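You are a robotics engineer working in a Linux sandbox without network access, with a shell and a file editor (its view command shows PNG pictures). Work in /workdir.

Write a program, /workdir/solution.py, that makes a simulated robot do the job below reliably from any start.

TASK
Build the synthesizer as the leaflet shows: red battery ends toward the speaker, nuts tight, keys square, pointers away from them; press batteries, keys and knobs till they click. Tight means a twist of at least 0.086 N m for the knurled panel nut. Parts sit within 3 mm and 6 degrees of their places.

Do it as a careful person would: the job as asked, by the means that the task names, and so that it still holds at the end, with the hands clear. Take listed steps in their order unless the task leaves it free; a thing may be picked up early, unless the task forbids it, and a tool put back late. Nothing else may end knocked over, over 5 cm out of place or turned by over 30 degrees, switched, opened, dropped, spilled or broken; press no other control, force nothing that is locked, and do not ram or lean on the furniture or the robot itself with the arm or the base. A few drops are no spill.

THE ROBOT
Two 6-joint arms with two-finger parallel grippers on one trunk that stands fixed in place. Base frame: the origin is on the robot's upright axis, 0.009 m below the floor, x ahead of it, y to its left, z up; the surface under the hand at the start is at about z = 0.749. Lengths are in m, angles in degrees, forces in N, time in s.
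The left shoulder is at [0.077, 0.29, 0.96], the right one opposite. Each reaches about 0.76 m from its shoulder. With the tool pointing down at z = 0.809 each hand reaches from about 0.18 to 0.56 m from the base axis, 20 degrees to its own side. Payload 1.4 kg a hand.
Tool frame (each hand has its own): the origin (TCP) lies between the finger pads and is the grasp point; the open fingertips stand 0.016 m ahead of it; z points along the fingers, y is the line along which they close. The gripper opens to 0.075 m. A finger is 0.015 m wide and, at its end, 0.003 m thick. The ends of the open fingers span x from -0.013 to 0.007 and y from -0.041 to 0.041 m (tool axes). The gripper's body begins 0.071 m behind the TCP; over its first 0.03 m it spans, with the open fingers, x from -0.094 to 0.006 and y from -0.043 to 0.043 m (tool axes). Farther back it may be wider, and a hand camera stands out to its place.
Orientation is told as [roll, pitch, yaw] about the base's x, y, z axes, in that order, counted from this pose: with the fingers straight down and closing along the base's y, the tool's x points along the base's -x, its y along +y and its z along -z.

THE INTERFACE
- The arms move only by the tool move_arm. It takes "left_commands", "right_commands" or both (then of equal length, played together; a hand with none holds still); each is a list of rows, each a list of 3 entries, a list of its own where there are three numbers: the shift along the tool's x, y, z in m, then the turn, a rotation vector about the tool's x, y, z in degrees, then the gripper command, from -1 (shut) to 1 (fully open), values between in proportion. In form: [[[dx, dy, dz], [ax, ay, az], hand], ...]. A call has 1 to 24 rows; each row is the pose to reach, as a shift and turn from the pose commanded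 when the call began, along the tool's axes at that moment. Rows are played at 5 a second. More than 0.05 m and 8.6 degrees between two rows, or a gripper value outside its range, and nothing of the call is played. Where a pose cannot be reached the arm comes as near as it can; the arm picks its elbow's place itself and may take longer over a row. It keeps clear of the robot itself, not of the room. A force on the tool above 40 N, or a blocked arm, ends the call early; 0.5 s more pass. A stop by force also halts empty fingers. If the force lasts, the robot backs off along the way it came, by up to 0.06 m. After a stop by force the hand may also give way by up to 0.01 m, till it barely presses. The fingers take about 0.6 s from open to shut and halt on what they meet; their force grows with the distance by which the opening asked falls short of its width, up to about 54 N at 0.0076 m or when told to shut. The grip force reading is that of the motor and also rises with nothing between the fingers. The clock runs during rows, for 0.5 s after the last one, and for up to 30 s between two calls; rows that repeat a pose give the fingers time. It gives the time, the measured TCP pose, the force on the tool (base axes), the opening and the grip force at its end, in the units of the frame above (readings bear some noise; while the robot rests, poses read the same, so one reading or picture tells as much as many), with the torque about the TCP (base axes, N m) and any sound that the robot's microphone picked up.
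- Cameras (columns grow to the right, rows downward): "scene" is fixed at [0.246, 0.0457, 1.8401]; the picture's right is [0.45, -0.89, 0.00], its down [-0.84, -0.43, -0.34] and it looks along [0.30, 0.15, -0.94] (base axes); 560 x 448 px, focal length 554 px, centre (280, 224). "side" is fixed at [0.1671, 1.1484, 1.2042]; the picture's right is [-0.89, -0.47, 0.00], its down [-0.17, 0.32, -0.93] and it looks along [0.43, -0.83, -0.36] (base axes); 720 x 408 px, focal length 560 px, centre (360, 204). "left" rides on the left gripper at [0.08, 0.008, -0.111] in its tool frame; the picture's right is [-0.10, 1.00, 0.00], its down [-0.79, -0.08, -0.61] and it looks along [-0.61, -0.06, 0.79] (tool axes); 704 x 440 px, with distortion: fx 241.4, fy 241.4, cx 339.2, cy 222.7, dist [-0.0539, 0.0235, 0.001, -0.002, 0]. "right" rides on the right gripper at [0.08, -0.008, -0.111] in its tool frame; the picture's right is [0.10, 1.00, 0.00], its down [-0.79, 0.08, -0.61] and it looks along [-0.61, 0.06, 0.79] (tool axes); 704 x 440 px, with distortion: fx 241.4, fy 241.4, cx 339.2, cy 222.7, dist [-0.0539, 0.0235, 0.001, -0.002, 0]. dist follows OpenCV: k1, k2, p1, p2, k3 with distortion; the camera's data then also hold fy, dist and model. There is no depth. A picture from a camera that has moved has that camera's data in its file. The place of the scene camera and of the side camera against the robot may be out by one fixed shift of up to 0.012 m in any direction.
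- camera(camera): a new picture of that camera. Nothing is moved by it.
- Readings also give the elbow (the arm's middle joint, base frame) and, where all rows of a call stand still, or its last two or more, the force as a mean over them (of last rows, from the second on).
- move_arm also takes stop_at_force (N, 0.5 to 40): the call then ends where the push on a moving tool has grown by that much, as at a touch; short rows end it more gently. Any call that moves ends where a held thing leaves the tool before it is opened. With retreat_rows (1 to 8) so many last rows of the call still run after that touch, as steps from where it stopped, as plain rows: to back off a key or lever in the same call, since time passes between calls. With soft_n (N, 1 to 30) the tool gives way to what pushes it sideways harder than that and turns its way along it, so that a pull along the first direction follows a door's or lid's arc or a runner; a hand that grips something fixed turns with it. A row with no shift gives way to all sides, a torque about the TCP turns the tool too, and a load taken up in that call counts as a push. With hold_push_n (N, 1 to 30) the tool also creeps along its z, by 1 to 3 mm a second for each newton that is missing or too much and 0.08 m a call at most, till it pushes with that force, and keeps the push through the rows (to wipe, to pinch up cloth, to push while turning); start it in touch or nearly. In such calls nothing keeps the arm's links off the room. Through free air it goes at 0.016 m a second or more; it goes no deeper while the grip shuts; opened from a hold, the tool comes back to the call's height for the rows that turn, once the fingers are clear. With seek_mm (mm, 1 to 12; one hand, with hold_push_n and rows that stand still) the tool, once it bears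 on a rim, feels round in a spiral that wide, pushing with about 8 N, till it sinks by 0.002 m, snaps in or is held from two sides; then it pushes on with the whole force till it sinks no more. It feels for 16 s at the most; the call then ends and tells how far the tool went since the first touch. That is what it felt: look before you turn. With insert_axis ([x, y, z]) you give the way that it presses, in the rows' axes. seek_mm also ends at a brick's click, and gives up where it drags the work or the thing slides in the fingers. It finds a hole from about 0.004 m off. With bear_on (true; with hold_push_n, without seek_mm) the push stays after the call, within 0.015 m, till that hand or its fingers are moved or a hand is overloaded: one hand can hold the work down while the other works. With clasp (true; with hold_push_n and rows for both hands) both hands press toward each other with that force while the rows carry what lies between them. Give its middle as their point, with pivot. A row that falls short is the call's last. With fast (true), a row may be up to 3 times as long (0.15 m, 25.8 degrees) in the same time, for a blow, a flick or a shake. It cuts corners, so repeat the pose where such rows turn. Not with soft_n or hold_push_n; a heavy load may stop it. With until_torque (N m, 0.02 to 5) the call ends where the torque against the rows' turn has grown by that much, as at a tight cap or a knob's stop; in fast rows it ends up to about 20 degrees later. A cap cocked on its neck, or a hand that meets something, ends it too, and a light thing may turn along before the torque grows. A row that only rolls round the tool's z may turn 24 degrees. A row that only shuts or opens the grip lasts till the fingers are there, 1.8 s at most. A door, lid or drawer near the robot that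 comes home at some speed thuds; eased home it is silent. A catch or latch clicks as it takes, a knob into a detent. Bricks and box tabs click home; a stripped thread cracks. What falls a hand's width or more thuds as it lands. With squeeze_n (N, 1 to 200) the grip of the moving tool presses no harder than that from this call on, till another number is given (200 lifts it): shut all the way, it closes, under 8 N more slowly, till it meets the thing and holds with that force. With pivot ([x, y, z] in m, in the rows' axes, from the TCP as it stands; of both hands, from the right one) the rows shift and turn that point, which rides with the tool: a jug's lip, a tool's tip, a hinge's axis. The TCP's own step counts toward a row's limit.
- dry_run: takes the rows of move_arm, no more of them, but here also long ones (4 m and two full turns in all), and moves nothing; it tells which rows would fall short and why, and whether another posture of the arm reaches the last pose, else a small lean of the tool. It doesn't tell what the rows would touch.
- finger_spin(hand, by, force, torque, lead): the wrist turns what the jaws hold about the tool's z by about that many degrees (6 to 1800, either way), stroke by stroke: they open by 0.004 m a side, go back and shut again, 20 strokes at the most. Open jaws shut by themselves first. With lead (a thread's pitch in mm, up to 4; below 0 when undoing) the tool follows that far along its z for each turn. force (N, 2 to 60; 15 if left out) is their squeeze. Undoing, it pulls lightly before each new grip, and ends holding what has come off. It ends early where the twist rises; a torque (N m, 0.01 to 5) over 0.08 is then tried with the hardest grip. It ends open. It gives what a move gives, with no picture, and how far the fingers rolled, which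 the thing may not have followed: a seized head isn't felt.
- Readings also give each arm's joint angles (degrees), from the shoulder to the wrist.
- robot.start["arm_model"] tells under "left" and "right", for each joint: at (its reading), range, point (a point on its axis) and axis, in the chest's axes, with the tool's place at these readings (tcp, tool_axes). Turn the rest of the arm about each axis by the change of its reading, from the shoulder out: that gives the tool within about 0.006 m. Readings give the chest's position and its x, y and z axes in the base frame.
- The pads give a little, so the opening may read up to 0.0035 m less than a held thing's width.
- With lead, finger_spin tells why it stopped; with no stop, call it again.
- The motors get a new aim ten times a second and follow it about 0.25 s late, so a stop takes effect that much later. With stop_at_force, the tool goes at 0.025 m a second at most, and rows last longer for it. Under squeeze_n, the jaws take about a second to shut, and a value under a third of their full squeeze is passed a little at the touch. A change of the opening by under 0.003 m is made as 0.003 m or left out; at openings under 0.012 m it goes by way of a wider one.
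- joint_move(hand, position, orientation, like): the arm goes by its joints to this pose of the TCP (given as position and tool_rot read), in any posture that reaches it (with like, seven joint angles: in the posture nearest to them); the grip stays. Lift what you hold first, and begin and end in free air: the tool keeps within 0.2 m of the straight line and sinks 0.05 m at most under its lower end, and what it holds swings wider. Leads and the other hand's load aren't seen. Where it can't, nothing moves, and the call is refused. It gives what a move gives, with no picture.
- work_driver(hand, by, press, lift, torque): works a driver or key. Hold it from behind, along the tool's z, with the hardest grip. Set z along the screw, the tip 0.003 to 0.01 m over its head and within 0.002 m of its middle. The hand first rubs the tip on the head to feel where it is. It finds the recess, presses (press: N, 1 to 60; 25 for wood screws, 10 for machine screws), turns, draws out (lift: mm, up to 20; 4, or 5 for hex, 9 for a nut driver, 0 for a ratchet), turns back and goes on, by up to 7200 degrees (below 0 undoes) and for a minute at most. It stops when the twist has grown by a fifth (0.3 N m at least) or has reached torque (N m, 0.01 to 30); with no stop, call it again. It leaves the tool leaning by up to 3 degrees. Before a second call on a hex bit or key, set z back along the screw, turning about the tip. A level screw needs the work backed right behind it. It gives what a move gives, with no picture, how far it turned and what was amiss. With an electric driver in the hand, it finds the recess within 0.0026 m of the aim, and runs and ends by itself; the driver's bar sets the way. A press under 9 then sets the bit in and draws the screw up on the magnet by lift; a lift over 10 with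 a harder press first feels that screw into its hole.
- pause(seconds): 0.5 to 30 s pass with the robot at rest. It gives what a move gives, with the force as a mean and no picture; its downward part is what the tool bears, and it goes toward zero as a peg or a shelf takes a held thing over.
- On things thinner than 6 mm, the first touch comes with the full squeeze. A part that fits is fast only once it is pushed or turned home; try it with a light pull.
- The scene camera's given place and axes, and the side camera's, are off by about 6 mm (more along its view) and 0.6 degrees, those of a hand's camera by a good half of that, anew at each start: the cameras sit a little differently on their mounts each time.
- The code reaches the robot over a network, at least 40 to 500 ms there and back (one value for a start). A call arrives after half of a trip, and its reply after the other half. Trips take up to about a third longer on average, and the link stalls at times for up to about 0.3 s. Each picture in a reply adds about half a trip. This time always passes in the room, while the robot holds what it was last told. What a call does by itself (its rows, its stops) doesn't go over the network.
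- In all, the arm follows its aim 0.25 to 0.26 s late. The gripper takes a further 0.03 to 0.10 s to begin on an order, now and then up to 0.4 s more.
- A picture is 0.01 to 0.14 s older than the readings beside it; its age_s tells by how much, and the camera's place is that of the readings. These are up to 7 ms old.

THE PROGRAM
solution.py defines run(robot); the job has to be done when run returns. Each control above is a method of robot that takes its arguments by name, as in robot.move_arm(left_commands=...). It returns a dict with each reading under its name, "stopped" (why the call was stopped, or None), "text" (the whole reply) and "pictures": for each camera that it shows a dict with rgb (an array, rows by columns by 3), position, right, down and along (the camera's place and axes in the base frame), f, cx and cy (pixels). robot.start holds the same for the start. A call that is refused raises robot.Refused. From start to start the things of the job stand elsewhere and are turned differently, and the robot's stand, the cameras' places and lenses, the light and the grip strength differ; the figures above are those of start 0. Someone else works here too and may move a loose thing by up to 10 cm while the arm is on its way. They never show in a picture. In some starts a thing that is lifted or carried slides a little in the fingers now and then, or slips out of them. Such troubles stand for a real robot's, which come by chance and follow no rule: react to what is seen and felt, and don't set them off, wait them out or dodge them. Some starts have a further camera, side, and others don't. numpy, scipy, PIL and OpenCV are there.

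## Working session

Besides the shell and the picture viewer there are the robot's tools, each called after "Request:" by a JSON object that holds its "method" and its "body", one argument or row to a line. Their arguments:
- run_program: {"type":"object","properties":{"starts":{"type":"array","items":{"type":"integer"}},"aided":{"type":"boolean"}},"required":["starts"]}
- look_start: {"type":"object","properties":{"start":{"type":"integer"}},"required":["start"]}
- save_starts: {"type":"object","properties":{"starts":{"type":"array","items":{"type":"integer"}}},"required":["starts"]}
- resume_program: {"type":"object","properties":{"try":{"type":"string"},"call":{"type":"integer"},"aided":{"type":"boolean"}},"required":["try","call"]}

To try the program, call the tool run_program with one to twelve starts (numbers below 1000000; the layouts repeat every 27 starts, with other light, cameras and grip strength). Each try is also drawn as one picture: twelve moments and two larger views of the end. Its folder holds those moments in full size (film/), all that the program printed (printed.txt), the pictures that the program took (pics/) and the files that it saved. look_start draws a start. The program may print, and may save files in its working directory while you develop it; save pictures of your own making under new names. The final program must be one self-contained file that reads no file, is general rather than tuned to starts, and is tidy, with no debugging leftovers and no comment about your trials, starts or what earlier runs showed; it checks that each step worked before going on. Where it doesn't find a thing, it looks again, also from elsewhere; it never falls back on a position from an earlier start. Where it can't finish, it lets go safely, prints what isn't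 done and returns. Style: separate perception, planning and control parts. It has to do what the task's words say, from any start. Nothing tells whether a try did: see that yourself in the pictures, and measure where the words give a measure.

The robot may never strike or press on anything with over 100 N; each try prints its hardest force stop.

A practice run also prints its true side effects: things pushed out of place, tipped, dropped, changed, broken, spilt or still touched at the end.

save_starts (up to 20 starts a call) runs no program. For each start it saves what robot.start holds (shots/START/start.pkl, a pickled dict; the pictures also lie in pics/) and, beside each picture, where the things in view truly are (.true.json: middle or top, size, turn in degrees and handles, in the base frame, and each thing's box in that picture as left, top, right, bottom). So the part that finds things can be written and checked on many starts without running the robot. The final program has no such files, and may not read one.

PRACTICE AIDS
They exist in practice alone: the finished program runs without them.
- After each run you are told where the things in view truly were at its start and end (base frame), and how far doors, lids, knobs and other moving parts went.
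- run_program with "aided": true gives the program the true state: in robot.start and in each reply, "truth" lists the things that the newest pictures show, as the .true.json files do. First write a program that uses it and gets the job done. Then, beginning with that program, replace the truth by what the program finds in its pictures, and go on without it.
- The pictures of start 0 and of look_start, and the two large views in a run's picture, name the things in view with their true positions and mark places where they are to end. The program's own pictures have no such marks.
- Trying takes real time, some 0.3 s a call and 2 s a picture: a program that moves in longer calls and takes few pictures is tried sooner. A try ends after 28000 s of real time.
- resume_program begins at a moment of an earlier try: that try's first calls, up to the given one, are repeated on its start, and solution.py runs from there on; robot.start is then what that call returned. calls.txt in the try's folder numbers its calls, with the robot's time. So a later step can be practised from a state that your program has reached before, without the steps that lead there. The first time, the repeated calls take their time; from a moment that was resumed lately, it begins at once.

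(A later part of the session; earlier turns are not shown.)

```bash
cd /workdir && cat parts/e_find.py parts/f_plan.py
```

```text
# =============================================================================
# Perception 3: finding things whose place is not known
# =============================================================================

SEARCHED = np.array([[140, -540], [880, 880]])
ON_FLOOR = ((3, 3, 0.4), (0.3, 0.3, 12))
PROPPED = ((3, 3, 3), (10, 10, 12))
LONG_KINDS = ("tray", "plinth", "board", "panel")

# How a kind stands out from above: weights of log red, green and blue, length, width, height.
Look = namedtuple("Look", "tint length width height")
DARK = (-0.33, -0.33, -0.33)
LOOKS = {
    "tray": [Look((-1, 0, 0.3), 264, 250, 8)],
    "plinth": [Look((0, -0.6, -0.4), 262, 82, 14)],
    "board": [Look((-1, 1, 0), 252, 58, 20)],
    "panel": [Look(DARK, 252, 60, 20)],
    "speaker": [Look(DARK, 33, 33, 22)],
    "battery": [Look((-1, 1, 0), 38, 15, 12)],
    "red knob": [Look((1, -1, 0), 20, 20, 12)],
    "yellow knob": [Look((0.3, 0.7, -1), 20, 20, 12)],
    "green knob": [Look((-0.7, 1, -0.3), 20, 20, 12)],
    "blue knob": [Look((-0.7, -0.3, 1), 20, 20, 12)],
    "key": [Look((-0.3, 0, 1.3), 20, 20, 14)],
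    "nut": [Look(DARK, 6, 6, 21), Look(DARK, 6, 6, 13), Look((-2, 0, 2), 16, 16, 10), Look(DARK, 16, 16, 12),
            Look((0, 0, 1), 16, 16, 16)]}


def slopes_from_above(views, tint, height, cell):
    """The direction in which a tint grows sharply, on a level grid, averaged over views; and the grid's corner."""
    eyes = np.array([camera[:2, 3] for _, camera in views])
    low, high = np.maximum(eyes.min(0) - 430, SEARCHED[0]), np.minimum(eyes.max(0) + 430, SEARCHED[1])
    x, y = np.meshgrid(*(np.arange(a + 1.5 * cell, b, 4 * cell) for a, b in zip(low, high)), indexing="ij")
    total, count = 0, 0.05
    for picture, camera in views:
        points = carry(inv(camera), np.dstack([x, y, np.full(x.shape, height)]))
        weight = cv2.erode(picture.shows(points) * ((camera[Z, 3] - height) / norm(points, axis=2)) ** 4,
                           cv2.getStructuringElement(cv2.MORPH_CROSS, (3, 3)))
        weight, pixels = (cv2.resize(a.astype(np.float32), None, fx=4, fy=4) for a in (weight, picture.project(points)))
        value = cv2.GaussianBlur(picture.sample(pixels, picture.log_blur(1.0) @ np.float32(tint)), (0, 0), 0.8)
        along_x, along_y = np.gradient(value)
        total = total + np.array([along_x, along_y]) * (weight / (cv2.magnitude(along_x, along_y) + 0.05))
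        count = count + weight
    return total / count, low


def candidates(views, look, table, most):
    """The places on the table that stand out with this look on all four sides, as (merit, pose), best first."""
    cell = 4 if look.length > 100 else 1.5
    slopes, corner = slopes_from_above(views, look.tint, table[Z, 3] + look.height, cell)
    rows, columns = slopes.shape[1:]
    half = np.array([look.length, look.width]) / 2 / cell
    border = int(norm(half)) + 2
    slopes = np.pad(slopes, ((0, 0), (border, border), (border, border)))
    best, best_yaw = np.zeros((2, rows, columns), np.float32)
    for yaw in [0] if look.length == look.width else range(-90, 90, 3 if look.length > 100 else 15):
        sides = []
        for quarter in range(4):
            out, along = turn(Z, yaw + 90 * quarter)[:2, :2].T.astype(np.float32)
            inward = cv2.dilate(-out[X] * slopes[X] - out[Y] * slopes[Y], np.ones((3, 3) if half[0] > 3 else (1, 1)))
            marks = np.linspace(-0.85, 0.85, 7) if look.length > 100 else np.linspace(-0.4, 0.4, 3)
            offsets = np.rint(border + out * half[quarter % 2] + np.outer(marks, along) * half[1 - quarter % 2])
            sides.append(sum(inward[i:i + rows, j:j + columns] for i, j in offsets.astype(int)) / len(marks))
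        merit = np.sqrt(np.sqrt(np.prod(np.maximum(sides, 0.02), 0)))
        best_yaw[merit > best] = yaw
        best = np.maximum(best, merit)
    peaks = np.argwhere((best >= cv2.dilate(best, np.ones((13, 13)))) & (best > 0.08))
    peaks = sorted(map(tuple, peaks), key=lambda peak: -best[peak])[:most]
    return [(best[peak], table @ shift(*corner + np.multiply(peak, cell)) @ turn(Z, best_yaw[peak])) for peak in peaks]


def resting_ways(kind):
    """The ways in which a small part may rest: orientation, deviations, and how much less likely it is."""
    headings, halves = turn(Z, np.arange(0, 360, 45)), turn(Z, np.arange(0, 180, 30))
    upright = turn(Z, [0, 30, 60] if kind == "key" else [0])
    if kind == "battery":
        ways = [(combine(turn(Z, [0, 180]), shift(6)), PROPPED, 0)]
    elif kind == "speaker":
        ways = [(upright, ON_FLOOR, 0), (upright, PROPPED, 0.03), (combine(headings, turn(Y, 45)), PROPPED, 0.03),
                (combine(turn(Y, 180)), ON_FLOOR, 0.15)]
    else:
        ways = [(upright, ON_FLOOR, 0), (combine(headings if kind == "nut" else halves, turn(Y, 90)), ON_FLOOR, 0.02),
                (combine(headings, turn(Y, 30), turn(Z, [0, 45] if kind == "key" else 0)), PROPPED, 0.06)]
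        ways += [(combine(turn(Y, 180)), ON_FLOOR, 0.1)] * (kind == "nut")
    return [(rest, deviations, handicap) for rests, deviations, handicap in ways for rest in rests]


Sighting = namedtuple("Sighting", "score place spread")


class Finder:
    """Tries shapes at the candidate places and keeps what fits the pictures best."""

    def __init__(self, scene):
        self.scene = scene
        self.mistaken = []

    def long_thing(self, body, shots, rise=0):
        """Finds a tray, the plinth, the board or the panel, even before the arm's errors are known."""
        scene, trials = self.scene, []
        body.parent = None
        for shot in shots:
            found = candidates([scene.recall(shot)], LOOKS[body.kind][0], shift(z=rise) @ scene.table.pose, 3)
            trials += [(merit, shot, inv(scene.table.pose) @ place) for merit, place in found]
        height, spread = {"board": (14, doubt((10, 10, 7), (7, 5, 3))), "panel": (14, doubt((10, 10, 7), (6, 2, 3)))}.get(
            body.kind, (0, doubt((12, 12, 0), (0, 0, 3))))
        rivals = [tray.local[:3, 3] for tray in scene.trays if tray.parent and body.kind == "tray"]
        best = (0.5, None, None)
        for _, shot, place in sorted(trials, key=lambda trial: -trial[0])[:10]:
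            for local in combine(place, shift(z=height), turn(Z, [0, 90, -90] if body.kind == "tray" else [0, 180])):
                if body.kind == "tray" and (local[X, X] < 0.7 or any(norm(local[:3, 3] - r) < 200 for r in rivals)):
                    continue
                scene.recall(shot)
                fit = scene.measure(shot, body.put(scene.table, local, spread))
                best = max(best, (fit.score - 0.5 * max(0.45 - fit.share, 0), shot, local), key=lambda trial: trial[0])
        body.parent = None
        if best[1]:
            scene.recall(best[1])
            scene.track(best[1], body.put(scene.table, best[2], spread))
        return bool(best[1])

    def examine(self, part, shape, views, place, spread):
        """Fits one guess to each of the views in turn."""
        scores, slack = [], doubt(0.5, 0.2)
        for picture, camera in views:
            expected = inv(camera) @ place
            fit = locate(picture, shape, self.scene.placed(camera, part), expected, spread + slack)
            scores.append(fit.score)
            if np.mean(scores) < 0.25:
                break
            if fit.score > 0.25:
                gain = spread @ inv(np.eye(6) + fit.information @ (spread + slack))
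                place = moved(place, gain @ (fit.information @ twist_between(expected, fit.view) + fit.pull))
                spread = spread - gain @ fit.information @ spread
        return Sighting(sum(scores) / max(len(views), 1), place, (spread + spread.T) / 2)

    def identify(self, part, views, spot):
        """How well a small part fits near a spot, resting in the likeliest way."""
        around = carry(spot, 9 * np.array([[0, 0, 1], [1, 0, 1], [-1, 0, 1], [0, 1, 1], [0, -1, 1]]))
        views = [view for view in views if view.picture.shows(carry(inv(view.camera), around)).all()]
        views = sorted(views, key=lambda view: norm(view.camera[:3, 3] - spot[:3, 3]))[:3]
        shape = Shape(part.shape.solids[:1]) if part.kind == "knob" else part.shape
        floors = self.scene.floor(around, part)
        uneven = np.ptp(floors) > 2
        best = Sighting(0, spot, None)
        for rest, deviations, handicap in resting_ways(part.kind):
            if deviations is PROPPED and not uneven and part.shape.radius < 15:
                continue
            for floor in (floors.min(), floors.max()) if uneven and deviations is ON_FLOOR else [floors.min()]:
                place = spot @ rest
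                place[Z, 3] = floor - carry(rest, shape.points)[:, Z].min()
                trial = self.examine(part, shape, views, place, doubt(*deviations, place))
                best = max(best, trial._replace(score=trial.score - handicap), key=lambda sighting: sighting.score)
        return best._replace(place=self.oriented(part, views, best.place))

    def oriented(self, part, views, place):
        """Settles what the outline leaves open: which end has the bore, and where the pointer is."""
        if part.kind == "battery":
            return aligned(shift(*place[:3, 3]) @ turn(Z, heading(place[:3, X])), place[:3, X] * [1, 1, 0], place[:3, X])
        if part.kind in ("key", "knob"):
            flipped, end = place @ turn(X, 180), part.shape.points[:, Z].max()
            if self.bore(views, place, end) - self.bore(views, flipped, end) > 0.6 * place[Z, Z]:
                place = flipped
        if part.kind == "knob":
            channel = 1 if part.name == "red knob" else 0
            stripe = sum(weight * np.log(colours[..., channel] + 20).mean(0)
                         for weight, colours in self.circles(views, place, (3.5, 5, 6.5), 8.4))
            place = place @ turn(Z, 5 * np.argmax(stripe * (-1 if part.name == "yellow knob" else 1)))
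        return place

    @staticmethod
    def circles(views, place, radii, height):
        """For each view of a part's top face: how squarely it is seen, and its colours along circles."""
        points = np.multiply.outer(radii, turn(Z, np.arange(0, 360, 5))[:, :3, Y]) + height * UP
        for picture, camera in views:
            facing = unit(carry(inv(place), camera[:3, 3])[0] - height * UP)[Z]
            if facing > 0.2:
                yield facing, picture.sample(picture.project(carry(inv(camera) @ place, points)))

    def bore(self, views, place, height):
        """Above zero where the top face is dark in its middle, below zero where it is plain."""
        return sum(weight * np.clip(np.diff(np.log(np.median(colours.max(2), axis=1) + 10))[0] - 0.3, -0.3, 0.6)
                   for weight, colours in self.circles(views, place, (1.6, 6), height))

    def small_parts(self, parts, views, near=None, rise=0):
        """Finds parts that are all alike; with near, the one that was last seen there. Gives their scores."""
        scene, part, spots = self.scene, parts[0], []
        for each in parts:
            each.parent = None
        taken = [body for body in scene.known() if body.kind not in LONG_KINDS]
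        for look in LOOKS[part.name]:
            spots += candidates(views, look, shift(z=rise) @ scene.table.pose, 8 + 2 * len(parts))
        sightings, tried = [], []
        for merit, spot in sorted(spots, key=lambda s: self.straying(s[1], near) - s[0]):
            if len(tried) == len(parts) + 3 * len(LOOKS[part.name]):
                break
            centre = spot[:3, 3] + 12 * UP
            if any(body.shape.distance(carry(inv(body.pose), centre), 9)[0] < 4 for body in taken):
                continue
            if all(norm(centre - other) > 7 for other in tried):
                tried.append(centre)
                sighting = self.identify(part, views, spot)
                sightings.append((sighting.score + 0.3 * merit - self.straying(spot, near), merit, sighting))
        return sorted(sightings, key=lambda s: -s[0])

    def straying(self, place, near):
        return 0 if near is None else min(norm(place[:2, 3] - near[:2]) / 200, 0.2)
# =============================================================================
# Planning: which hand takes a part how, and whether it is set down on the way
# =============================================================================

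JOINT_LOW, JOINT_HIGH = np.array([-100, -60, 27, -86, -86, -115]), np.array([100, 112, 160, 86, 86, 115])
CHEST_FRONT = 168
TABLE_BEFORE_TRAYS = 150
JAW_PLAY = 12
HOVER = 35

# grips: tool poses in the part's frame; eased: the same, no flatter than the table allows.
Grasps = namedtuple("Grasps", "grips eased width opening cost")
Move = namedtuple("Move", "cost side grasp goal final")


def pinches(places, width, cost=0.0, steepest=50, overlap=4.5, play=JAW_PLAY):
    """Grasps that close along the y of each place, from all tilts about that line."""
    tilts = np.arange(-steepest, steepest + 1, 5 if steepest <= 60 else 10)
    grips, eased = (combine(places, turn(Y, angles), FINGERS_DOWN, shift(z=overlap - FINGERTIP))
                    for angles in (tilts, tilts if steepest <= 60 else tilts.clip(-38, 38)))
    cost = np.add.outer(np.broadcast_to(cost, len(places)), (abs(tilts) - 45).clip(0) / 10).ravel()
    return Grasps(grips, eased, np.full(len(grips), width), np.full(len(grips), min(width + play, 75)), cost)


@functools.cache
def grasps_for(kind):
    round_about, square, both_ways = (turn(Z, np.arange(0, 360, step)) for step in (15, 90, 180))
    if kind == "plinth":
        families = [pinches(combine(shift(HOLDERS[1] + 17, 0, 28.5), both_ways), 21, steepest=30)]
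    elif kind == "battery":
        rolls = np.arange(-30, 31, 10)
        families = [pinches(combine(turn(X, rolls), shift(z=1), both_ways), 14, np.repeat(abs(rolls) / 15, 2)),
                    pinches(combine(shift(z=1), turn(Z, [90, 270])), 50, 3)]
    elif kind == "board":
        switches = combine(shift([-40, 0, 40], -14, 8.5), square)
        stems = combine(shift(*np.transpose(KEY_PLACES + list(KNOB_PLACES.values())), 17), round_about)
        families = [pinches(switches, 13.4, abs(switches[:, X, 3]) / 30, 55),
                    pinches(stems, 6, 3 + abs(stems[:, X, 3]) / 15, 55, play=16)]
    elif kind == "panel":
        rolled = [shift(y=29 * np.sign(roll)) @ turn(X, roll) @ shift(y=-29 * np.sign(roll)) for roll in range(-8, 9, 4)]
        places = combine(shift(np.arange(-100, 101, 20), 0, 3), rolled, both_ways)
        families = [pinches(places, 58, (places[:, X, 3] / 55) ** 2 + lean(places) / 4, 50)]
    elif kind == "speaker":
        families = [pinches(combine(shift(z=6), round_about), 40, steepest=140)]
    else:
        families = [pinches(combine(shift(z=2), square if kind == "key" else round_about), 17.5, steepest=140)]
    return Grasps(*(np.concatenate(field) for field in zip(*families)))


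def pick_out(grasps, which):
    return Grasps(*(field[which] for field in grasps))


class Planner:
    RELAY_COST = 2.0

    def __init__(self, scene):
        self.scene = scene

    def strain(self, side, tools):
        """How near tool poses bring an arm to its limits; inf where it can't go."""
        joints = self.scene.arms[side].reading_for(tools)
        room = np.nan_to_num(np.minimum(joints - JOINT_LOW, JOINT_HIGH - joints), nan=-1)
        hindmost = carry(tools, [[102, 0, -136], [-94, 0, -71], [-44, 0, -166]])[..., X].min(-1)
        return np.where((room.min(-1) > 0) & (hindmost > CHEST_FRONT), np.exp(-room.clip(0) / 10).sum(-1), np.inf)

    def crowding(self, tools, openings, without):
        """How near the open hand comes to things at these poses; very high where it would meet them."""
        points, room = hand_points(openings)
        points = carry(tools, points).reshape(-1, 3)
        gap = np.minimum(points[:, Z] - self.scene.table.pose[Z, 3], 12)
        for body in self.scene.known(without):
            near = np.flatnonzero(in_bounds(points, carry(body.pose, body.shape.points), 12))
            gap[near] = np.minimum(gap[near], body.shape.distance(carry(inv(body.pose), points[near]), 12))
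        gap = gap.reshape(room.shape) - room
        return 0.05 * np.exp(-gap.clip(0) / 2).sum(1) + 10 * (0.3 - gap.min(1)).clip(0)

    def effort(self, side, places, grips, openings, without, steep):
        """The cost of holding a part with each grip (columns) at each place (rows)."""
        tools = combine(places, grips)
        cost = self.strain(side, tools) + (np.degrees(np.arccos(-tools[:, Z, Z].clip(-1, 1))) / steep) ** 2
        cost[tools[:, Z, Z] > -0.5] = np.inf
        able = np.isfinite(cost)
        cost[able] += self.crowding(tools[able], np.resize(openings, len(tools))[able], without)
        return cost.reshape(-1, len(grips))

    def free_room(self, without):
        """A function that tells how far points lie from the nearest thing, tray rim or edge of the table."""
        cell, corner = 4, SEARCHED[0]

        def cells(points):
            return np.rint((points[..., :2] - corner) / cell).astype(np.int32)

        free = np.zeros(cells(SEARCHED[1])[::-1], np.uint8)
        rims = [carry(tray.pose @ shift(-ahead), tray.shape.solids[0].points)
                for ahead in (0, TABLE_BEFORE_TRAYS) for tray in self.scene.trays if tray.parent]
        cv2.fillConvexPoly(free, cv2.convexHull(cells(np.vstack(rims))), 1)
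        for body in self.scene.known(without):
            for solid in body.shape.solids:
                is_floor = body.kind == "tray" and solid.colour != "pine"
                cv2.drawContours(free, [cv2.convexHull(cells(carry(body.pose, solid.points)))], 0, 0, 1 if is_floor else -1)
        room = cell * cv2.distanceTransform(np.pad(free[1:-1, 1:-1], 1), cv2.DIST_L2, 3).T
        return lambda points: room[tuple(np.moveaxis(cells(points).clip(0, np.subtract(room.shape, 1)), -1, 0))]

    def spots(self, part, yaw, room):
        """Upright poses all over the table for a part with this yaw, and the room that each has around it."""
        x, y = np.mgrid[220:560:12, -420:620:12].reshape(2, -1)
        low, high = part.shape.points.min(0), part.shape.points.max(0)
        places = shift(x, y, self.scene.floor(np.c_[x, y, 0 * x]) - low[Z]) @ turn(Z, yaw)
        footprint = itertools.product(*(np.linspace(a, b, 2 + int((b - a) / 25)) for a, b in zip(low[:2], high)), [0])
        return places, room(carry(places, list(footprint))).min(1)

    def stations(self, part):
        """Free poses to set a part down at, before either arm and between the two."""
        room, result = self.free_room(part), []
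        for yaw in range(0, 360, 30):
            places, margin = self.spots(part, yaw, room)
            for wish in ((300, 0), (400, 300), (400, -300)):
                cost = norm(places[:, :2, 3] - wish, axis=1) + 4 * (45 - margin).clip(0) + 1000 * (margin < 16)
                result += [places[cost.argmin()]] * int(cost.min() < 1000)
        return np.array(result)

    def work_places(self):
        """Poses for the plinth, best first, at which both hands reach its parts and can stand over its studs."""
        plinth = self.scene.plinth
        room, options = self.free_room(plinth), []
        for yaw in range(-135, -44, 15):
            places, margin = self.spots(plinth, yaw, room)
            marks = carry(places, [[STUDS[0], 0, 0], [STUDS[1], 0, 0], [0, 0, 0]])[..., :2]
            left, right = (norm(marks - shoulder[:2], axis=2) for shoulder in SHOULDERS.values())
            cost = (10 * (np.minimum(left, right) - 420).clip(0).sum(1) + 3 * (left[:, 2] - 400).clip(0) + right[:, 2]
                    + 10 * (290 - marks[..., X]).clip(0).sum(1) + 6 * (45 - margin).clip(0) + 1000 * (margin < 16))
            options.append((cost.min() + 2 * abs(yaw + 90), places[cost.argmin()]))
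        options.sort(key=lambda option: option[0])
        return np.array([place for cost, place in options if cost < options[0][0] + 40])

    def next_move(self, part, goals, shunned=()):
        """The cheapest way to bring a part to one of its goals, or else to a station from which that is easier."""
        grasps = grasps_for(part.kind)
        take, seat, moves = {}, {}, []
        for side in SHOULDERS:
            take[side] = self.effort(side, part.pose, grasps.grips, grasps.opening, None, 45)[0] + grasps.cost
            for tool in shunned:
                take[side] += 4 * np.exp(-3 * ((part.pose @ grasps.grips - tool)[:, :3, :3] ** 2).sum((1, 2)))
            seat[side] = self.effort(side, goals, grasps.grips, grasps.opening - 4, part, 22)
            moves.append(self.cheapest(side, grasps, goals, take[side] + seat[side], True))
        if min(move.cost for move in moves) > self.RELAY_COST + 1:
            stations = self.stations(part)
            onward = np.full(len(stations), 30.0)
            for side in SHOULDERS:
                finish = seat[side].min(0) + grasps.cost
                best = np.argsort(finish)[:40]
                retake = self.effort(side, stations, grasps.grips[best], grasps.opening[best], part, 45)
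                onward = np.minimum(onward, (retake + finish[best]).min(1))
            for side in SHOULDERS:
                best = np.argsort(take[side])[:40]
                lay = self.effort(side, stations, grasps.eased[best], grasps.opening[best], part, 60)
                total = take[side][best] + lay + onward[:, None] + self.RELAY_COST
                moves.append(self.cheapest(side, pick_out(grasps, best), stations, total, False))
        return min(moves, key=lambda move: move.cost)

    def tug(self, part):
        """Where shut fingertips best bear on a flat part to pull one end of it nearer: the hand and its pose."""
        x, y = np.mgrid[-100:101:200, -20:21:5].reshape(2, -1)
        touches = carry(part.pose, np.c_[x, y, np.full(len(x), part.shape.points[:, Z].max())])
        options = []
        for side, shoulder in SHOULDERS.items():
            places = shift(*touches.T) @ turn(Z, heading(touches - shoulder))
            grips = combine(shift(z=4), turn(Z, [-20, 0, 20]), turn(Y, range(-48, 1, 4)), FINGERS_DOWN, shift(z=-FINGERTIP))
            beyond = y * np.sign((touches - shoulder) @ part.pose[:3, Y])
            cost = self.effort(side, places, grips, 0, part, 30) - beyond[:, None] / 25
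            options.append((cost.min(), side, combine(places, grips)[cost.argmin()]))
        return min(options, key=lambda option: option[0])

    @staticmethod
    def cheapest(side, grasps, places, cost, final):
        place, grasp = np.unravel_index(cost.argmin(), cost.shape)
        return Move(cost[place, grasp], side, pick_out(grasps, grasp), places[place], final)
```

```bash
cd /workdir && cat parts/g_control.py dev/log.py dev/aid.py dev/e2.py dev/e3.py dev/e4.py
```

```text
# =============================================================================
# Control: moving one arm
# =============================================================================

class Setback(Exception):
    """A step has not worked; the job looks again and tries anew."""


class Arm:
    """The joints are soft and stick, so fine moves carry a small, fading shake that works them loose."""
    FRICTION = np.array([0.3, 0.75, -0.55, 0.35, 0.45, 0.35])
    STIFFNESS = np.array([80, 80, 80, 10, 10, 10])
    TRAVEL_HEIGHT = 95

    def __init__(self, robot, scene, side):
        self.robot, self.scene, self.side = robot, scene, side
        self.model = scene.arms[side]
        self.aim, self.aim_known = self.model.reading, False
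        self.droop = np.full(6, -0.07)
        self.opening = 75
        self.load = None
        self.heard = ""

    def tool_at(self, joints):
        return joint_frames(self.side, joints)[-1]

    def order(self, control, **arguments):
        reply = control(**arguments)
        for side, model in self.scene.arms.items():
            model.read(solve_joints(side, read_tool(reply, side)), 1000 * reply[side + "_opening"])
        self.heard += reply["text"]
        return reply

    def play(self, path, **options):
        """Plays joint angles, one set to a row."""
        for first in range(0, len(path), 24):
            batch, start = path[first:first + 24], self.tool_at(self.aim)
            twists = [twist_between(start, self.tool_at(joints)) for joints in batch]
            rows = [[(t[:3] / 1000).tolist(), np.degrees(t[3:]).tolist(), self.opening / 37.5 - 1] for t in twists]
            reply = self.order(self.robot.move_arm, **{self.side + "_commands": rows}, **options)
            self.aim = batch[-1]
            if reply["stopped"]:
                self.aim, self.aim_known = self.model.reading, False
                raise Setback(reply["stopped"])

    def steps(self, waypoints, mm=40, degrees=7):
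        """The way from the present aim through the waypoints, cut into rows."""
        path = []
        for start, end in zip([self.aim, *waypoints], waypoints):
            tools = [self.tool_at(joints) for joints in np.linspace(start, end, 5)]
            twists = np.array([twist_between(a, b) for a, b in zip(tools, tools[1:])])
            count = 4 * max(norm(twists[:, :3], axis=1).max() / mm, np.degrees(norm(twists[:, 3:], axis=1)).max() / degrees)
            path += list(np.linspace(start, end, int(np.ceil(count - 1e-3)) + 1)[1:])
        return path

    def raised(self, joints, mm):
        """Joint angles for the tool that much higher; at full stretch the shoulder lifts it."""
        higher = solve_joints(self.side, shift(z=mm) @ self.tool_at(joints))
        if ((higher > JOINT_LOW - 1) & (higher < JOINT_HIGH + 1)).all():
            return higher
        reach = norm((self.tool_at(joints)[:3, 3] - SHOULDERS[self.side])[:2])
        return joints - np.eye(6)[1] * np.degrees(mm / reach)

    def aloft(self, joints):
        """The same posture, raised till hand and load pass over everything."""
        points = hand_points(75)[0]
        if self.load:
            points = np.vstack([points, carry(self.load.local, self.load.shape.points)])
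        lowest = carry(self.model.askew @ self.tool_at(joints + self.model.errors[0]), points)[:, Z].min()
        return self.raised(joints, max(self.scene.table.pose[Z, 3] + self.TRAVEL_HEIGHT - lowest, 0))

    def jump(self, joints):
        """A move in free air that needs no knowledge of the present aim."""
        tool = self.tool_at(joints)
        angles = Rotation.from_matrix((tool @ FINGERS_DOWN)[:3, :3]).as_euler("xyz", degrees=True)
        self.order(self.robot.joint_move, hand=self.side, position=(tool[:3, 3] / 1000).tolist(),
                   orientation=angles.tolist())
        self.aim, self.aim_known = joints, True

    def travel(self, joints):
        """Up, across and down."""
        if not self.aim_known:
            self.play(self.steps([self.raised(self.aloft(self.aim), 20)]))
            self.jump(self.aim)
        across = np.linspace(self.aim, joints, 2 + int(abs(joints - self.aim).max() / 25))
        self.play(self.steps([self.aloft(between) for between in across] + [joints]))

    def hover(self, tool, height=HOVER):
        self.travel(self.raised(self.joints_for(tool), height))

    def lift(self, mm):
        self.play(self.steps([self.raised(self.aim, mm)], 12))

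    def joints_for(self, tool):
        joints = self.model.reading_for(tool)
        if not np.isfinite(joints).all():
            raise Setback("out of reach")
        return joints + self.droop

    def shaken(self, path, strength=2.5):
        sizes = np.r_[np.full(len(path), strength), np.linspace(3.2, 1, 6), 0]
        rows = path + (path or [self.aim])[-1:] * 7
        return list(rows + np.outer(sizes * (-1) ** np.arange(len(rows), 0, -1), self.FRICTION))

    def ease(self, tool, mm=8):
        """A slow, shaken move; gives by how much the tool has missed its aim."""
        self.play(self.shaken(self.steps([self.joints_for(tool)], mm, 2)))
        return self.model.pose[:3, 3] - tool[:3, 3]

    def settle(self, tool, within=0.6):
        """Brings the tool to a pose in free air, and learns how far the joints droop there."""
        for _ in range(4):
            miss = self.ease(tool)
            self.droop += 0.25 * (self.aim - self.model.reading - self.droop)
            if norm(miss) < within:
                break

    def jaws(self, opening, **options):
        self.opening = opening
        self.play([self.aim] * 2, **options)

    def yielding(self, force):
        """How far the joints give way while the fingertips push with this force."""
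        frames = joint_frames(self.side, self.model.reading)
        tip = carry(frames[-1], [0, 0, FINGERTIP])[0]
        return np.degrees(np.r_[force, np.cross(tip, force)] @ joint_twists(frames) / 1000 / self.STIFFNESS)
# ---- dev harness
import pickle, time, os, traceback
np.set_printoptions(precision=2,suppress=True,linewidth=170); cv2.setNumThreads(1)
_F=None
def log(*a):
    global _F
    if _F is None: _F=open('log.txt','w')
    print(*a,file=_F,flush=True)
class Spy:
    def __init__(s,robot):
        s.robot=robot; s.start=robot.start; s.Refused=robot.Refused; s.n=0; s.last=robot.start; s.f=open('replies.pkl','wb'); pickle.dump(robot.start,s.f)
    def __getattr__(s,name):
        def call(**kw):
            s.n+=1
            try: r=getattr(s.robot,name)(**kw)
            except s.Refused as e: log('  #',s.n,name,'REFUSED',e); pickle.dump((name,kw,str(e)),s.f); raise
            keep=dict(r); keep['pictures']={c:{**p,'rgb':cv2.imencode('.png',p['rgb'],[cv2.IMWRITE_PNG_COMPRESSION,1])[1]} for c,p in r['pictures'].items()}
            pickle.dump((name,kw,keep),s.f); s.f.flush()
            if name!='camera':
                s.last=r; t=[l for l in r['text'].split('\n') if l and not l.startswith(('left_','right_','chest','time')) and 'joints allow' not in l]
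                if t or r['stopped']: log('  #',s.n,name,r['time'],r['stopped'] or '',t)
            return r
        return call
class Hybrid:
    def __init__(s,robot):
        st=os.getcwd().split('start')[-1].split('_')[0]
        run,n=[l.split() for l in open('/workdir/resume.txt') if l.split()[0].split('start')[-1].split('_')[0]==st][-1]
        f=open(f'/workdir/runs/{run}/replies.pkl','rb'); s.start=pickle.load(f); s.R=[pickle.load(f) for _ in range(int(n))]; s.robot=robot; s.Refused=robot.Refused; s.last=s.start
    def __getattr__(s,name):
        def call(**kw):
            while name=='camera' and s.R and s.R[0][0]!='camera': s.R.pop(0)
            if not s.R: return getattr(s.robot,name)(**kw)
            if name!='camera' and s.R[0][0]=='camera': return s.last
            r=s.R.pop(0)[2]
            if not s.R: log('=== LIVE')
            if isinstance(r,str): raise s.Refused(r)
            if name!='camera': s.last=r
            return {**r,'pictures':{c:{**p,'rgb':cv2.imdecode(p['rgb'],1)} for c,p in r['pictures'].items()}}
        return call
def rel(a,b):
    t=twist_between(a,b); return np.r_[t[:3],np.degrees(t[3:])]
def tpose(t):
    T=shift(*np.multiply(t['centre'],1000))@turn(Z,t['yaw']); k=t['name'].split()[-1]
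    return T@{'plinth':shift(z=-33),'board':shift(z=-12),'panel':shift(z=-1.5)}.get(k,np.eye(4))
def polar(h,az,r,z,tilt=0,yaw=0): return shift(*SHOULDERS[h][:2],z)@turn(Z,az)@shift(r)@turn(Z,yaw)@turn(Y,-tilt)@FINGERS_DOWN
def run(robot):
    t0=time.process_time(); spy=Spy(Hybrid(robot) if robot.start['time']>0 else robot)
    try: main(spy)
    except Exception: log(traceback.format_exc()); print('CRASH')
    log('cpu',round(time.process_time()-t0),'calls',spy.n,'time',spy.last['time'])
import json,glob
def all_truth(i):
    out=[]
    for f in sorted(glob.glob(f'/workdir/shots/{i%27}/pics/*.true.json')):
        for t in json.load(open(f))['things']:
            if not any(o['name']==t['name'] and o['centre']==t['centre'] for o in out): out.append(t)
    return out
class Lab:
    def __init__(s,robot):
        s.robot=robot; s.sc=sc=Scene(robot.start); s.pl=Planner(sc); s.arms={h:Arm(robot,sc,h) for h in SHOULDERS}
        s.st=int(os.getcwd().split('start')[-1].split('_')[0]); th=all_truth(s.st); z=tpose([t for t in th if 'plinth' in t['name']][0])[2,3]
        for t in th:
            for b in sc.parts:
                if b.parent is None and b.name in t['name']:
                    b.put(sc.table,shift(z=-z)@tpose(t),doubt((1,1,.3),(0,0,1)) if t['tilt']==0 else doubt(1,(2*(b.kind!='battery'),7,1))); break
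        sc.trays[1].put(sc.table,sc.panel.local@turn(Z,90)@shift(-95.5,0,-18),doubt(1,1)); sc.trays[0].put(sc.table,sc.trays[1].local@shift(0,590),doubt((15,15,0),(0,0,3)))
        for h in ('right','left'):
            s.arms[h].jump(solve_joints(h,polar(h,50*np.sign(SHOULDERS[h][1]),250,930)))
        s.active=None
        for h in ('right','left'):
            a=s.use(h); d=(sc.plinth.pose[:3,3]-SHOULDERS[h]); az=heading(d); r=min(norm(d[:2]),460)
            for k,(dr,yaw) in enumerate([(0,0),(-60,60),(-60,-60)]):
                a.travel(solve_joints(h,polar(h,az,r+dr,880,10,yaw))); sh=s.look(h,[sc.plinth,sc.board,sc.panel]+sc.trays,True)
    def use(s,h):
        if s.active not in (h,None): o=s.active; s.arms[o].travel(solve_joints(o,polar(o,50*np.sign(SHOULDERS[o][1]),250,930)))
        s.active=h; return s.arms[h]
    def look(s,h,bodies,fingers=False):
        sc=s.sc; r=s.robot.camera(camera=h); s.truth=r.get('truth'); sh=sc.shot(h,r['pictures'][h]); sc.recall(sh)
        if fingers: sc.track_fingers(sh)
        sc.mask_gripper(sh); out=[]
        for b in bodies:
            f=sc.track(sh,b,.45); out.append(f'{b.kind} {f.score if f else 0:.2f}')
        log('   look',s.robot.n,*out); return sh
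    def true(s,b):
        c=[t for t in s.truth or [] if b.name in t['name']]
        if c: t=min(c,key=lambda t:norm(tpose(t)[:3,3]-b.pose[:3,3])); return f"{b.name} est-true {b.pose[:3,3]-tpose(t)[:3,3]} yaw {wrapped(heading(b.pose[:,0])-t['yaw']):.1f} tilt {t['tilt']} in plinth {carry(inv(s.sc.plinth.pose),tpose(t)[:3,3])[0]}"
    def pick(s,b,m,squeeze=30):
        a=s.use(m.side); g=m.grasp; sc=s.sc; a.opening=g.opening
        a.hover(b.pose@g.grips); s.look(m.side,[b],True); log(s.true(b))
        a.settle(shift(z=16)@b.pose@g.grips,1.0); s.look(m.side,[b])
        miss=a.ease(b.pose@g.grips); a.jaws(0,squeeze_n=squeeze); log('pick',b.name,'miss',miss,'opening',a.model.opening,'droop',a.droop)
        local=inv(a.model.pose)@b.pose; ideal=inv(g.grips); e=twist_between(np.eye(4),local@g.grips)*[1,0,1,0,1,0]
        local=moved(np.eye(4),e)@ideal; A=adjoint(inv(local)@shift(z=12))
        b.put(a.model,local,A@doubt((1,.3,.6),(1.5,2,1.5))@A.T); a.load=b
        a.lift(30); log(' lifted opening',a.model.opening); return a
    def drop(s,a,parent,opening):
        b=a.load; T=b.pose; a.jaws(opening); a.load=None; b.put(parent,inv(parent.pose)@T,doubt(1.5,2)); a.lift(40)
    def press(s,a,forces):
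        base=a.model.reading+a.droop; T0=a.model.pose
        for F in forces:
            a.heard=''; a.play(a.steps([base+a.yielding(np.array([0,0,-F]))],6,3)); r=s.robot.last
            log('  press',F,'moved',a.model.pose[:3,3]-T0[:3,3],'F',r[a.side+'_wrist_force'],'lag',a.aim-a.model.reading)
            if 'click' in a.heard: break
        a.play(a.steps([base],12,4))
def main(robot):
    L=Lab(robot); sc=L.sc; pl=L.pl; P=sc.plinth
    m=pl.next_move(P,pl.work_places()); a=L.pick(P,m,200)
    a.hover(m.goal@inv(P.local)); L.look(a.side,[P]); log('in hand',rel(inv(m.grasp.grips),P.local),'lag',a.aim-a.model.reading)
    log(a.ease(shift(z=-1)@m.goal@inv(P.local))); L.drop(a,sc.table,m.grasp.opening)
    P.put(sc.table,shift(*P.local[:2,3])@turn(Z,heading(P.local[:,0])),doubt((5,5,0),(0,0,3))); L.look(a.side,[P]); log(L.true(P))
    for b,seat,sym in [(sc.batteries[0],shift(HOLDERS[0],0,29.8),turn(X,np.arange(-30,31,10))),(sc.batteries[1],shift(HOLDERS[1],0,29.8),turn(X,np.arange(-30,31,10))),(sc.speaker,shift(68,0,30),turn(Z,np.arange(0,360,15))),(sc.board,shift(z=41),np.eye(4))]:
        m=pl.next_move(b,combine(P.pose@shift(z=2),seat,sym)); log('MOVE',b.name,m.cost,m.side,m.final)
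        if not m.final: continue
        a=L.pick(b,m); goal=inv(P.pose@shift(z=2))@m.goal; up=28 if b is sc.board else 16
        a.hover(P.pose@goal@inv(b.local),up+25); L.look(a.side,[P,b]); log('in hand',rel(inv(m.grasp.grips),b.local),L.true(b))
        a.settle(shift(z=up)@P.pose@goal@inv(b.local)); L.look(a.side,[P,b]); log('in hand',rel(inv(m.grasp.grips),b.local),'above',rel(P.pose@goal,b.pose))
        a.ease(shift(z=-3)@P.pose@goal@inv(b.local),2); log('down',rel(P.pose@goal,b.pose))
        if b.kind=='battery': L.press(a,[5,10,15,20,25,30])
        L.drop(a,P,m.grasp.opening-4); P.loosen(doubt((1,1,0),(0,0,.5))); L.look(a.side,[P,b]); log('result',rel(goal,b.local),L.true(b))
    a.lift(60)
    RO=turn(Z,np.arange(0,360,15)); B=sc.board
    for b,seat,sym in [(sc.panel,shift(z=53),np.eye(4)),(sc.knobs[0],shift(-60,13,63),np.eye(4)),(sc.keys[0],shift(0,-14,62),RO[::6]),(sc.nuts[0],shift(118,0,62),RO)]:
      for k in range(3):
        m=pl.next_move(b,combine(P.pose@shift(z=2),seat,sym)); log('MOVE',b.name,m.cost,m.side,m.final,180-lean(m.grasp.grips))
        b.loosen(doubt((2,2,0),(0,0,3)))
        try: a=L.pick(b,m,200)
        except Setback as e: log(e); a=L.arms[m.side]; a.jaws(m.grasp.opening); continue
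        if not m.final:
            a.hover(m.goal@inv(b.local)); a.ease(m.goal@inv(b.local)); L.drop(a,sc.table,m.grasp.opening); L.look(a.side,[b]); continue
        goal=inv(P.pose@shift(z=2))@m.goal; up=22; st=[P,B,sc.panel] if b is not sc.panel else [P,B]
        if b is sc.panel: a.hover(P.pose@goal@shift(y=-50)@inv(b.local),up+25); L.look(a.side,st+[b])
        a.hover(P.pose@goal@inv(b.local),up+25); L.look(a.side,st+[b]); log('in hand',rel(inv(m.grasp.grips),b.local),L.true(b))
        a.settle(shift(z=up)@P.pose@goal@inv(b.local)); L.look(a.side,st+[b]); log('in hand',rel(inv(m.grasp.grips),b.local),'above',rel(P.pose@goal,b.pose))
        a.ease(shift(z=-3)@P.pose@goal@inv(b.local),2); log('down',rel(P.pose@goal,b.pose))
        if b.kind in('key','knob'): L.look(a.side,st+[b]); log(L.true(b)); L.press(a,[5,10,15,20,25,30])
        L.drop(a,P,m.grasp.opening-4); P.loosen(doubt((1,1,0),(0,0,.5))); L.look(a.side,st+[b]); log('result',rel(goal,b.local),L.true(b)); break
    a=L.use('left'); c=b.pose[:3,3]; T=shift(*c+[0,0,12.5])@turn(Z,heading(c-SHOULDERS['left']))@FINGERS_DOWN; a.opening=27
    a.hover(T); L.look(a.side,st+[b]); a.settle(T); log(robot.last['time'],a.model.reading)
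    for k in range(4):
        r=a.order(robot.finger_spin,hand='left',by=720,force=15,torque=.15,lead=.7); log(rel(T,a.model.pose),a.model.opening); L.look(a.side,st+[b]); log(L.true(b),L.true(P))
    a.aim=a.model.reading; a.lift(60)
def main(robot):
    L=Lab(robot); sc=L.sc; pl=L.pl; P=sc.plinth
    m=pl.next_move(P,pl.work_places()); a=L.pick(P,m,200)
    a.hover(m.goal@inv(P.local)); L.look(a.side,[P]); log('in hand',rel(inv(m.grasp.grips),P.local),'lag',a.aim-a.model.reading)
    log(a.ease(shift(z=-1)@m.goal@inv(P.local))); L.drop(a,sc.table,m.grasp.opening)
    P.put(sc.table,shift(*P.local[:2,3])@turn(Z,heading(P.local[:,0])),doubt((5,5,0),(0,0,3))); L.look(a.side,[P]); log(L.true(P))
    for b,seat,sym in [(sc.batteries[0],shift(HOLDERS[0],0,29.8),turn(X,np.arange(-30,31,10))),(sc.batteries[1],shift(HOLDERS[1],0,29.8),turn(X,np.arange(-30,31,10))),(sc.speaker,shift(68,0,30),turn(Z,np.arange(0,360,15))),(sc.board,shift(z=41),np.eye(4))]:
        m=pl.next_move(b,combine(P.pose@shift(z=2),seat,sym)); log('MOVE',b.name,m.cost,m.side,m.final)
        if not m.final: continue
        a=L.pick(b,m); goal=inv(P.pose@shift(z=2))@m.goal; up=28 if b is sc.board else 16
        a.hover(P.pose@goal@inv(b.local),up+25); L.look(a.side,[P,b]); log('in hand',rel(inv(m.grasp.grips),b.local),L.true(b))
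        a.settle(shift(z=up)@P.pose@goal@inv(b.local)); L.look(a.side,[P,b]); log('in hand',rel(inv(m.grasp.grips),b.local),'above',rel(P.pose@goal,b.pose))
        a.ease(shift(z=-3)@P.pose@goal@inv(b.local),2); log('down',rel(P.pose@goal,b.pose))
        if b.kind=='battery': L.press(a,[5,10,15,20,25,30])
        L.drop(a,P,m.grasp.opening-4); P.loosen(doubt((1,1,0),(0,0,.5))); L.look(a.side,[P,b]); log('result',rel(goal,b.local),L.true(b))
    a.lift(60)
    RO=turn(Z,np.arange(0,360,15)); B=sc.board
    for b,seat,sym in [(sc.panel,shift(z=53),np.eye(4)),(sc.knobs[0],shift(-60,13,63),np.eye(4)),(sc.keys[0],shift(0,-14,62),RO[::6]),(sc.nuts[0],shift(118,0,62),RO)]:
      for k in range(3):
        m=pl.next_move(b,combine(P.pose@shift(z=2),seat,sym)); log('MOVE',b.name,m.cost,m.side,m.final,180-lean(m.grasp.grips))
        b.loosen(doubt((2,2,0),(0,0,3)))
        try: a=L.pick(b,m,200)
        except Setback as e: log(e); a=L.arms[m.side]; a.jaws(m.grasp.opening); continue
        if not m.final:
            a.hover(m.goal@inv(b.local)); a.ease(m.goal@inv(b.local)); L.drop(a,sc.table,m.grasp.opening); L.look(a.side,[b]); continue
        goal=inv(P.pose@shift(z=2))@m.goal; up=22; st=[P,B,sc.panel] if b is not sc.panel else [P,B]
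        if b is sc.panel: a.hover(P.pose@goal@shift(y=-50)@inv(b.local),up+25); L.look(a.side,st+[b])
        a.hover(P.pose@goal@inv(b.local),up+25); L.look(a.side,st+[b]); log('in hand',rel(inv(m.grasp.grips),b.local),L.true(b))
        a.settle(shift(z=up)@P.pose@goal@inv(b.local)); L.look(a.side,st+[b]); log('in hand',rel(inv(m.grasp.grips),b.local),'above',rel(P.pose@goal,b.pose))
        a.ease(shift(z=-3)@P.pose@goal@inv(b.local),2); log('down',rel(P.pose@goal,b.pose))
        if b.kind in('key','knob'): L.look(a.side,st+[b]); log(L.true(b)); L.press(a,[5,10,15,20,25,30])
        L.drop(a,P,m.grasp.opening-4); P.loosen(doubt((1,1,0),(0,0,.5))); L.look(a.side,st+[b]); log('result',rel(goal,b.local),L.true(b)); break
    a=L.use('left'); c=b.pose[:3,3]; T=shift(*c+[0,0,12.5])@turn(Z,heading(c-SHOULDERS['left']))@FINGERS_DOWN; a.opening=27
    a.hover(T); L.look(a.side,st+[b]); a.settle(T); log(robot.last['time'],a.model.reading)
    def spin_pose(z,yaw):
        c=carry(P.pose,[118,0,z])[0]; return shift(*c)@turn(Z,heading(c-SHOULDERS['left'])+yaw)@FINGERS_DOWN
    def at(): return carry(inv(P.pose),a.model.pose[:3,3])[0]
    def arc(z,y0,y1,step): return [a.joints_for(spin_pose(z,y)) for y in np.linspace(y0,y1,int(np.ceil(abs(y1-y0)/step))+1)[1:]]
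    z=78.5; a.lift(22); P.loosen(doubt((2,2,0),(0,0,1))); L.look(a.side,st); a.play(arc(z+22,0,95,8))
    for k in range(16):
        P.loosen(doubt((2,2,0),(0,0,1))); b.put(P,shift(118,0,z-12.5),doubt((.3,.3,2),1)); L.look(a.side,st+[b]); log(k,'nut z',b.local[2,3].round(1),L.true(b)[-60:],L.true(P)[:45])
        a.settle(spin_pose(z,95),1); a.jaws(0,squeeze_n=20); w=a.model.opening; p0=at(); t0=robot.last['left_ft_torque'][2]
        path=np.array(arc(z-4,95,-95,7.95)); path=path+abs(Arm.FRICTION)*np.tanh(np.gradient(path,axis=0)/.15)*.8
        try: a.play(list(path),until_torque=.12); stop=0
        except Setback: stop=1; a.aim=a.model.reading
        r=robot.last; log('  w',w,'start',p0,t0,'end',at(),'F',r['left_wrist_force'],'T',r['left_ft_torque'],'lag',a.aim-a.model.reading,r['time'])
        a.jaws(30); yaw=wrapped(heading(-a.model.pose[:,0])-heading(-spin_pose(z,0)[:,0])); z=max(z-.5,72.5)
        a.play(arc(z,yaw,95,12),fast=True)
        if stop and yaw>60: break
    a.settle(spin_pose(z,60),1); a.jaws(0,squeeze_n=200)
    for y in (59,58,57,56,54):
        a.play([a.joints_for(spin_pose(z-4,y))]); r=robot.last; log(y,'T',r['left_ft_torque'],'lag',a.aim-a.model.reading)
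    a.jaws(30); r=a.order(robot.finger_spin,hand='left',by=60,force=15,torque=.15,lead=.7); a.aim=a.model.reading; a.opening=75
    a.lift(40); a.jump(a.aim); P.loosen(doubt((6,6,0),(0,0,3))); L.look(a.side,st); log(L.true(b),L.true(P))
    c=carry(P.pose,[0,-14,69.5+16])[0]; T=shift(*c)@turn(Z,heading(c-SHOULDERS['left']))@FINGERS_DOWN; a.opening=0
    a.hover(T,25); L.look(a.side,st); c=carry(P.pose,[0,-14,69.5+16])[0]; T[:3,3]=c; a.settle(shift(z=8)@T); log(a.ease(shift(z=-5)@T,2)); L.press(a,[10,20,30,34,38,41]); a.lift(30); L.look(a.side,st); log(L.true(sc.keys[0]))
def main(robot):
    L=Lab(robot); sc=L.sc; pl=L.pl; P=sc.plinth; b=sc.panel; a=L.use('right')
    def view():
        d=b.pose[:3,3]-SHOULDERS['right']; a.opening=75
        for r,t,y in ((540,28,0),(480,10,50)): a.travel(solve_joints('right',polar('right',heading(d),r,860,t,y))); L.look('right',[sc.trays[1],b])
        log(L.true(b)[:70],'pose',b.local[:3,3],Rotation.from_matrix(b.local[:3,:3]).as_euler('ZYX',True))
    view()
    for k in range(4):
        m=pl.next_move(b,combine(shift(330,100,800),turn(Z,-90))); log('plan',m.cost,m.side,m.final,180-lean(m.grasp.grips),m.grasp.grips[0,3])
        if m.cost<6 or (k==3 and m.cost<20): break
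        c,h,T=pl.tug(b); log('tug',c,h,180-lean(T),carry(inv(b.pose)@T,[0,0,16])); a=L.use(h); a.opening=0
        a.hover(T,25); a.settle(shift(z=6)@T,1.5); log('touch',a.ease(shift(z=-9)@T,3))
        tip=carry(T,[0,0,16])[0]; d=unit((SHOULDERS[h]-tip)*[1,1,0])*50
        E=shift(*d+[0,0,-14])@T@shift(z=16)@turn(Y,5)@shift(z=-16); log('pull',a.ease(E,4)); a.lift(30)
        piv=carry(b.pose,[-.75*carry(inv(b.pose),tip)[0,0],0,0])[0]; N=shift(*tip+d)@turn(Z,heading(tip+d-piv)-heading(tip-piv))@shift(*-tip)@b.pose
        b.put(sc.table,inv(sc.table.pose)@N,doubt((10,12,3),(6,2,7))); view()
    if m.cost<20:
        a=L.pick(b,m,200); a.lift(30); L.look(a.side,[b]); log(L.true(b),rel(inv(m.grasp.grips),b.local)); a.lift(-58); L.drop(a,sc.table,75)
    rng=np.random.default_rng(L.st); pats={'A':np.linspace(3.2,1,6),'B':np.linspace(3,.8,12),'C':np.linspace(2.4,.6,20),'D':np.array([4,4,4,4,2.]),'E':np.linspace(5,1,8),'F':np.linspace(3,1.3,12)}; out={k:[] for k in pats}
    for i in range(12):
        q=solve_joints('right',polar('right',rng.uniform(0,30),rng.uniform(300,480),860,15,rng.uniform(-60,60)))
        for k,p in pats.items():
            a.play(a.steps([q+rng.normal(size=6)*1.5])+a.steps([q])[-1:]+list(q+np.outer(np.r_[p,0]*(-1)**np.arange(len(p)+1,0,-1),a.FRICTION)))
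            out[k].append(np.r_[q-a.model.reading,turn(Z,-q[0])[:3,:3]@(a.tool_at(a.model.reading)-a.tool_at(q))[:3,3]])
    pickle.dump(out,open('pats.pkl','wb'))
```

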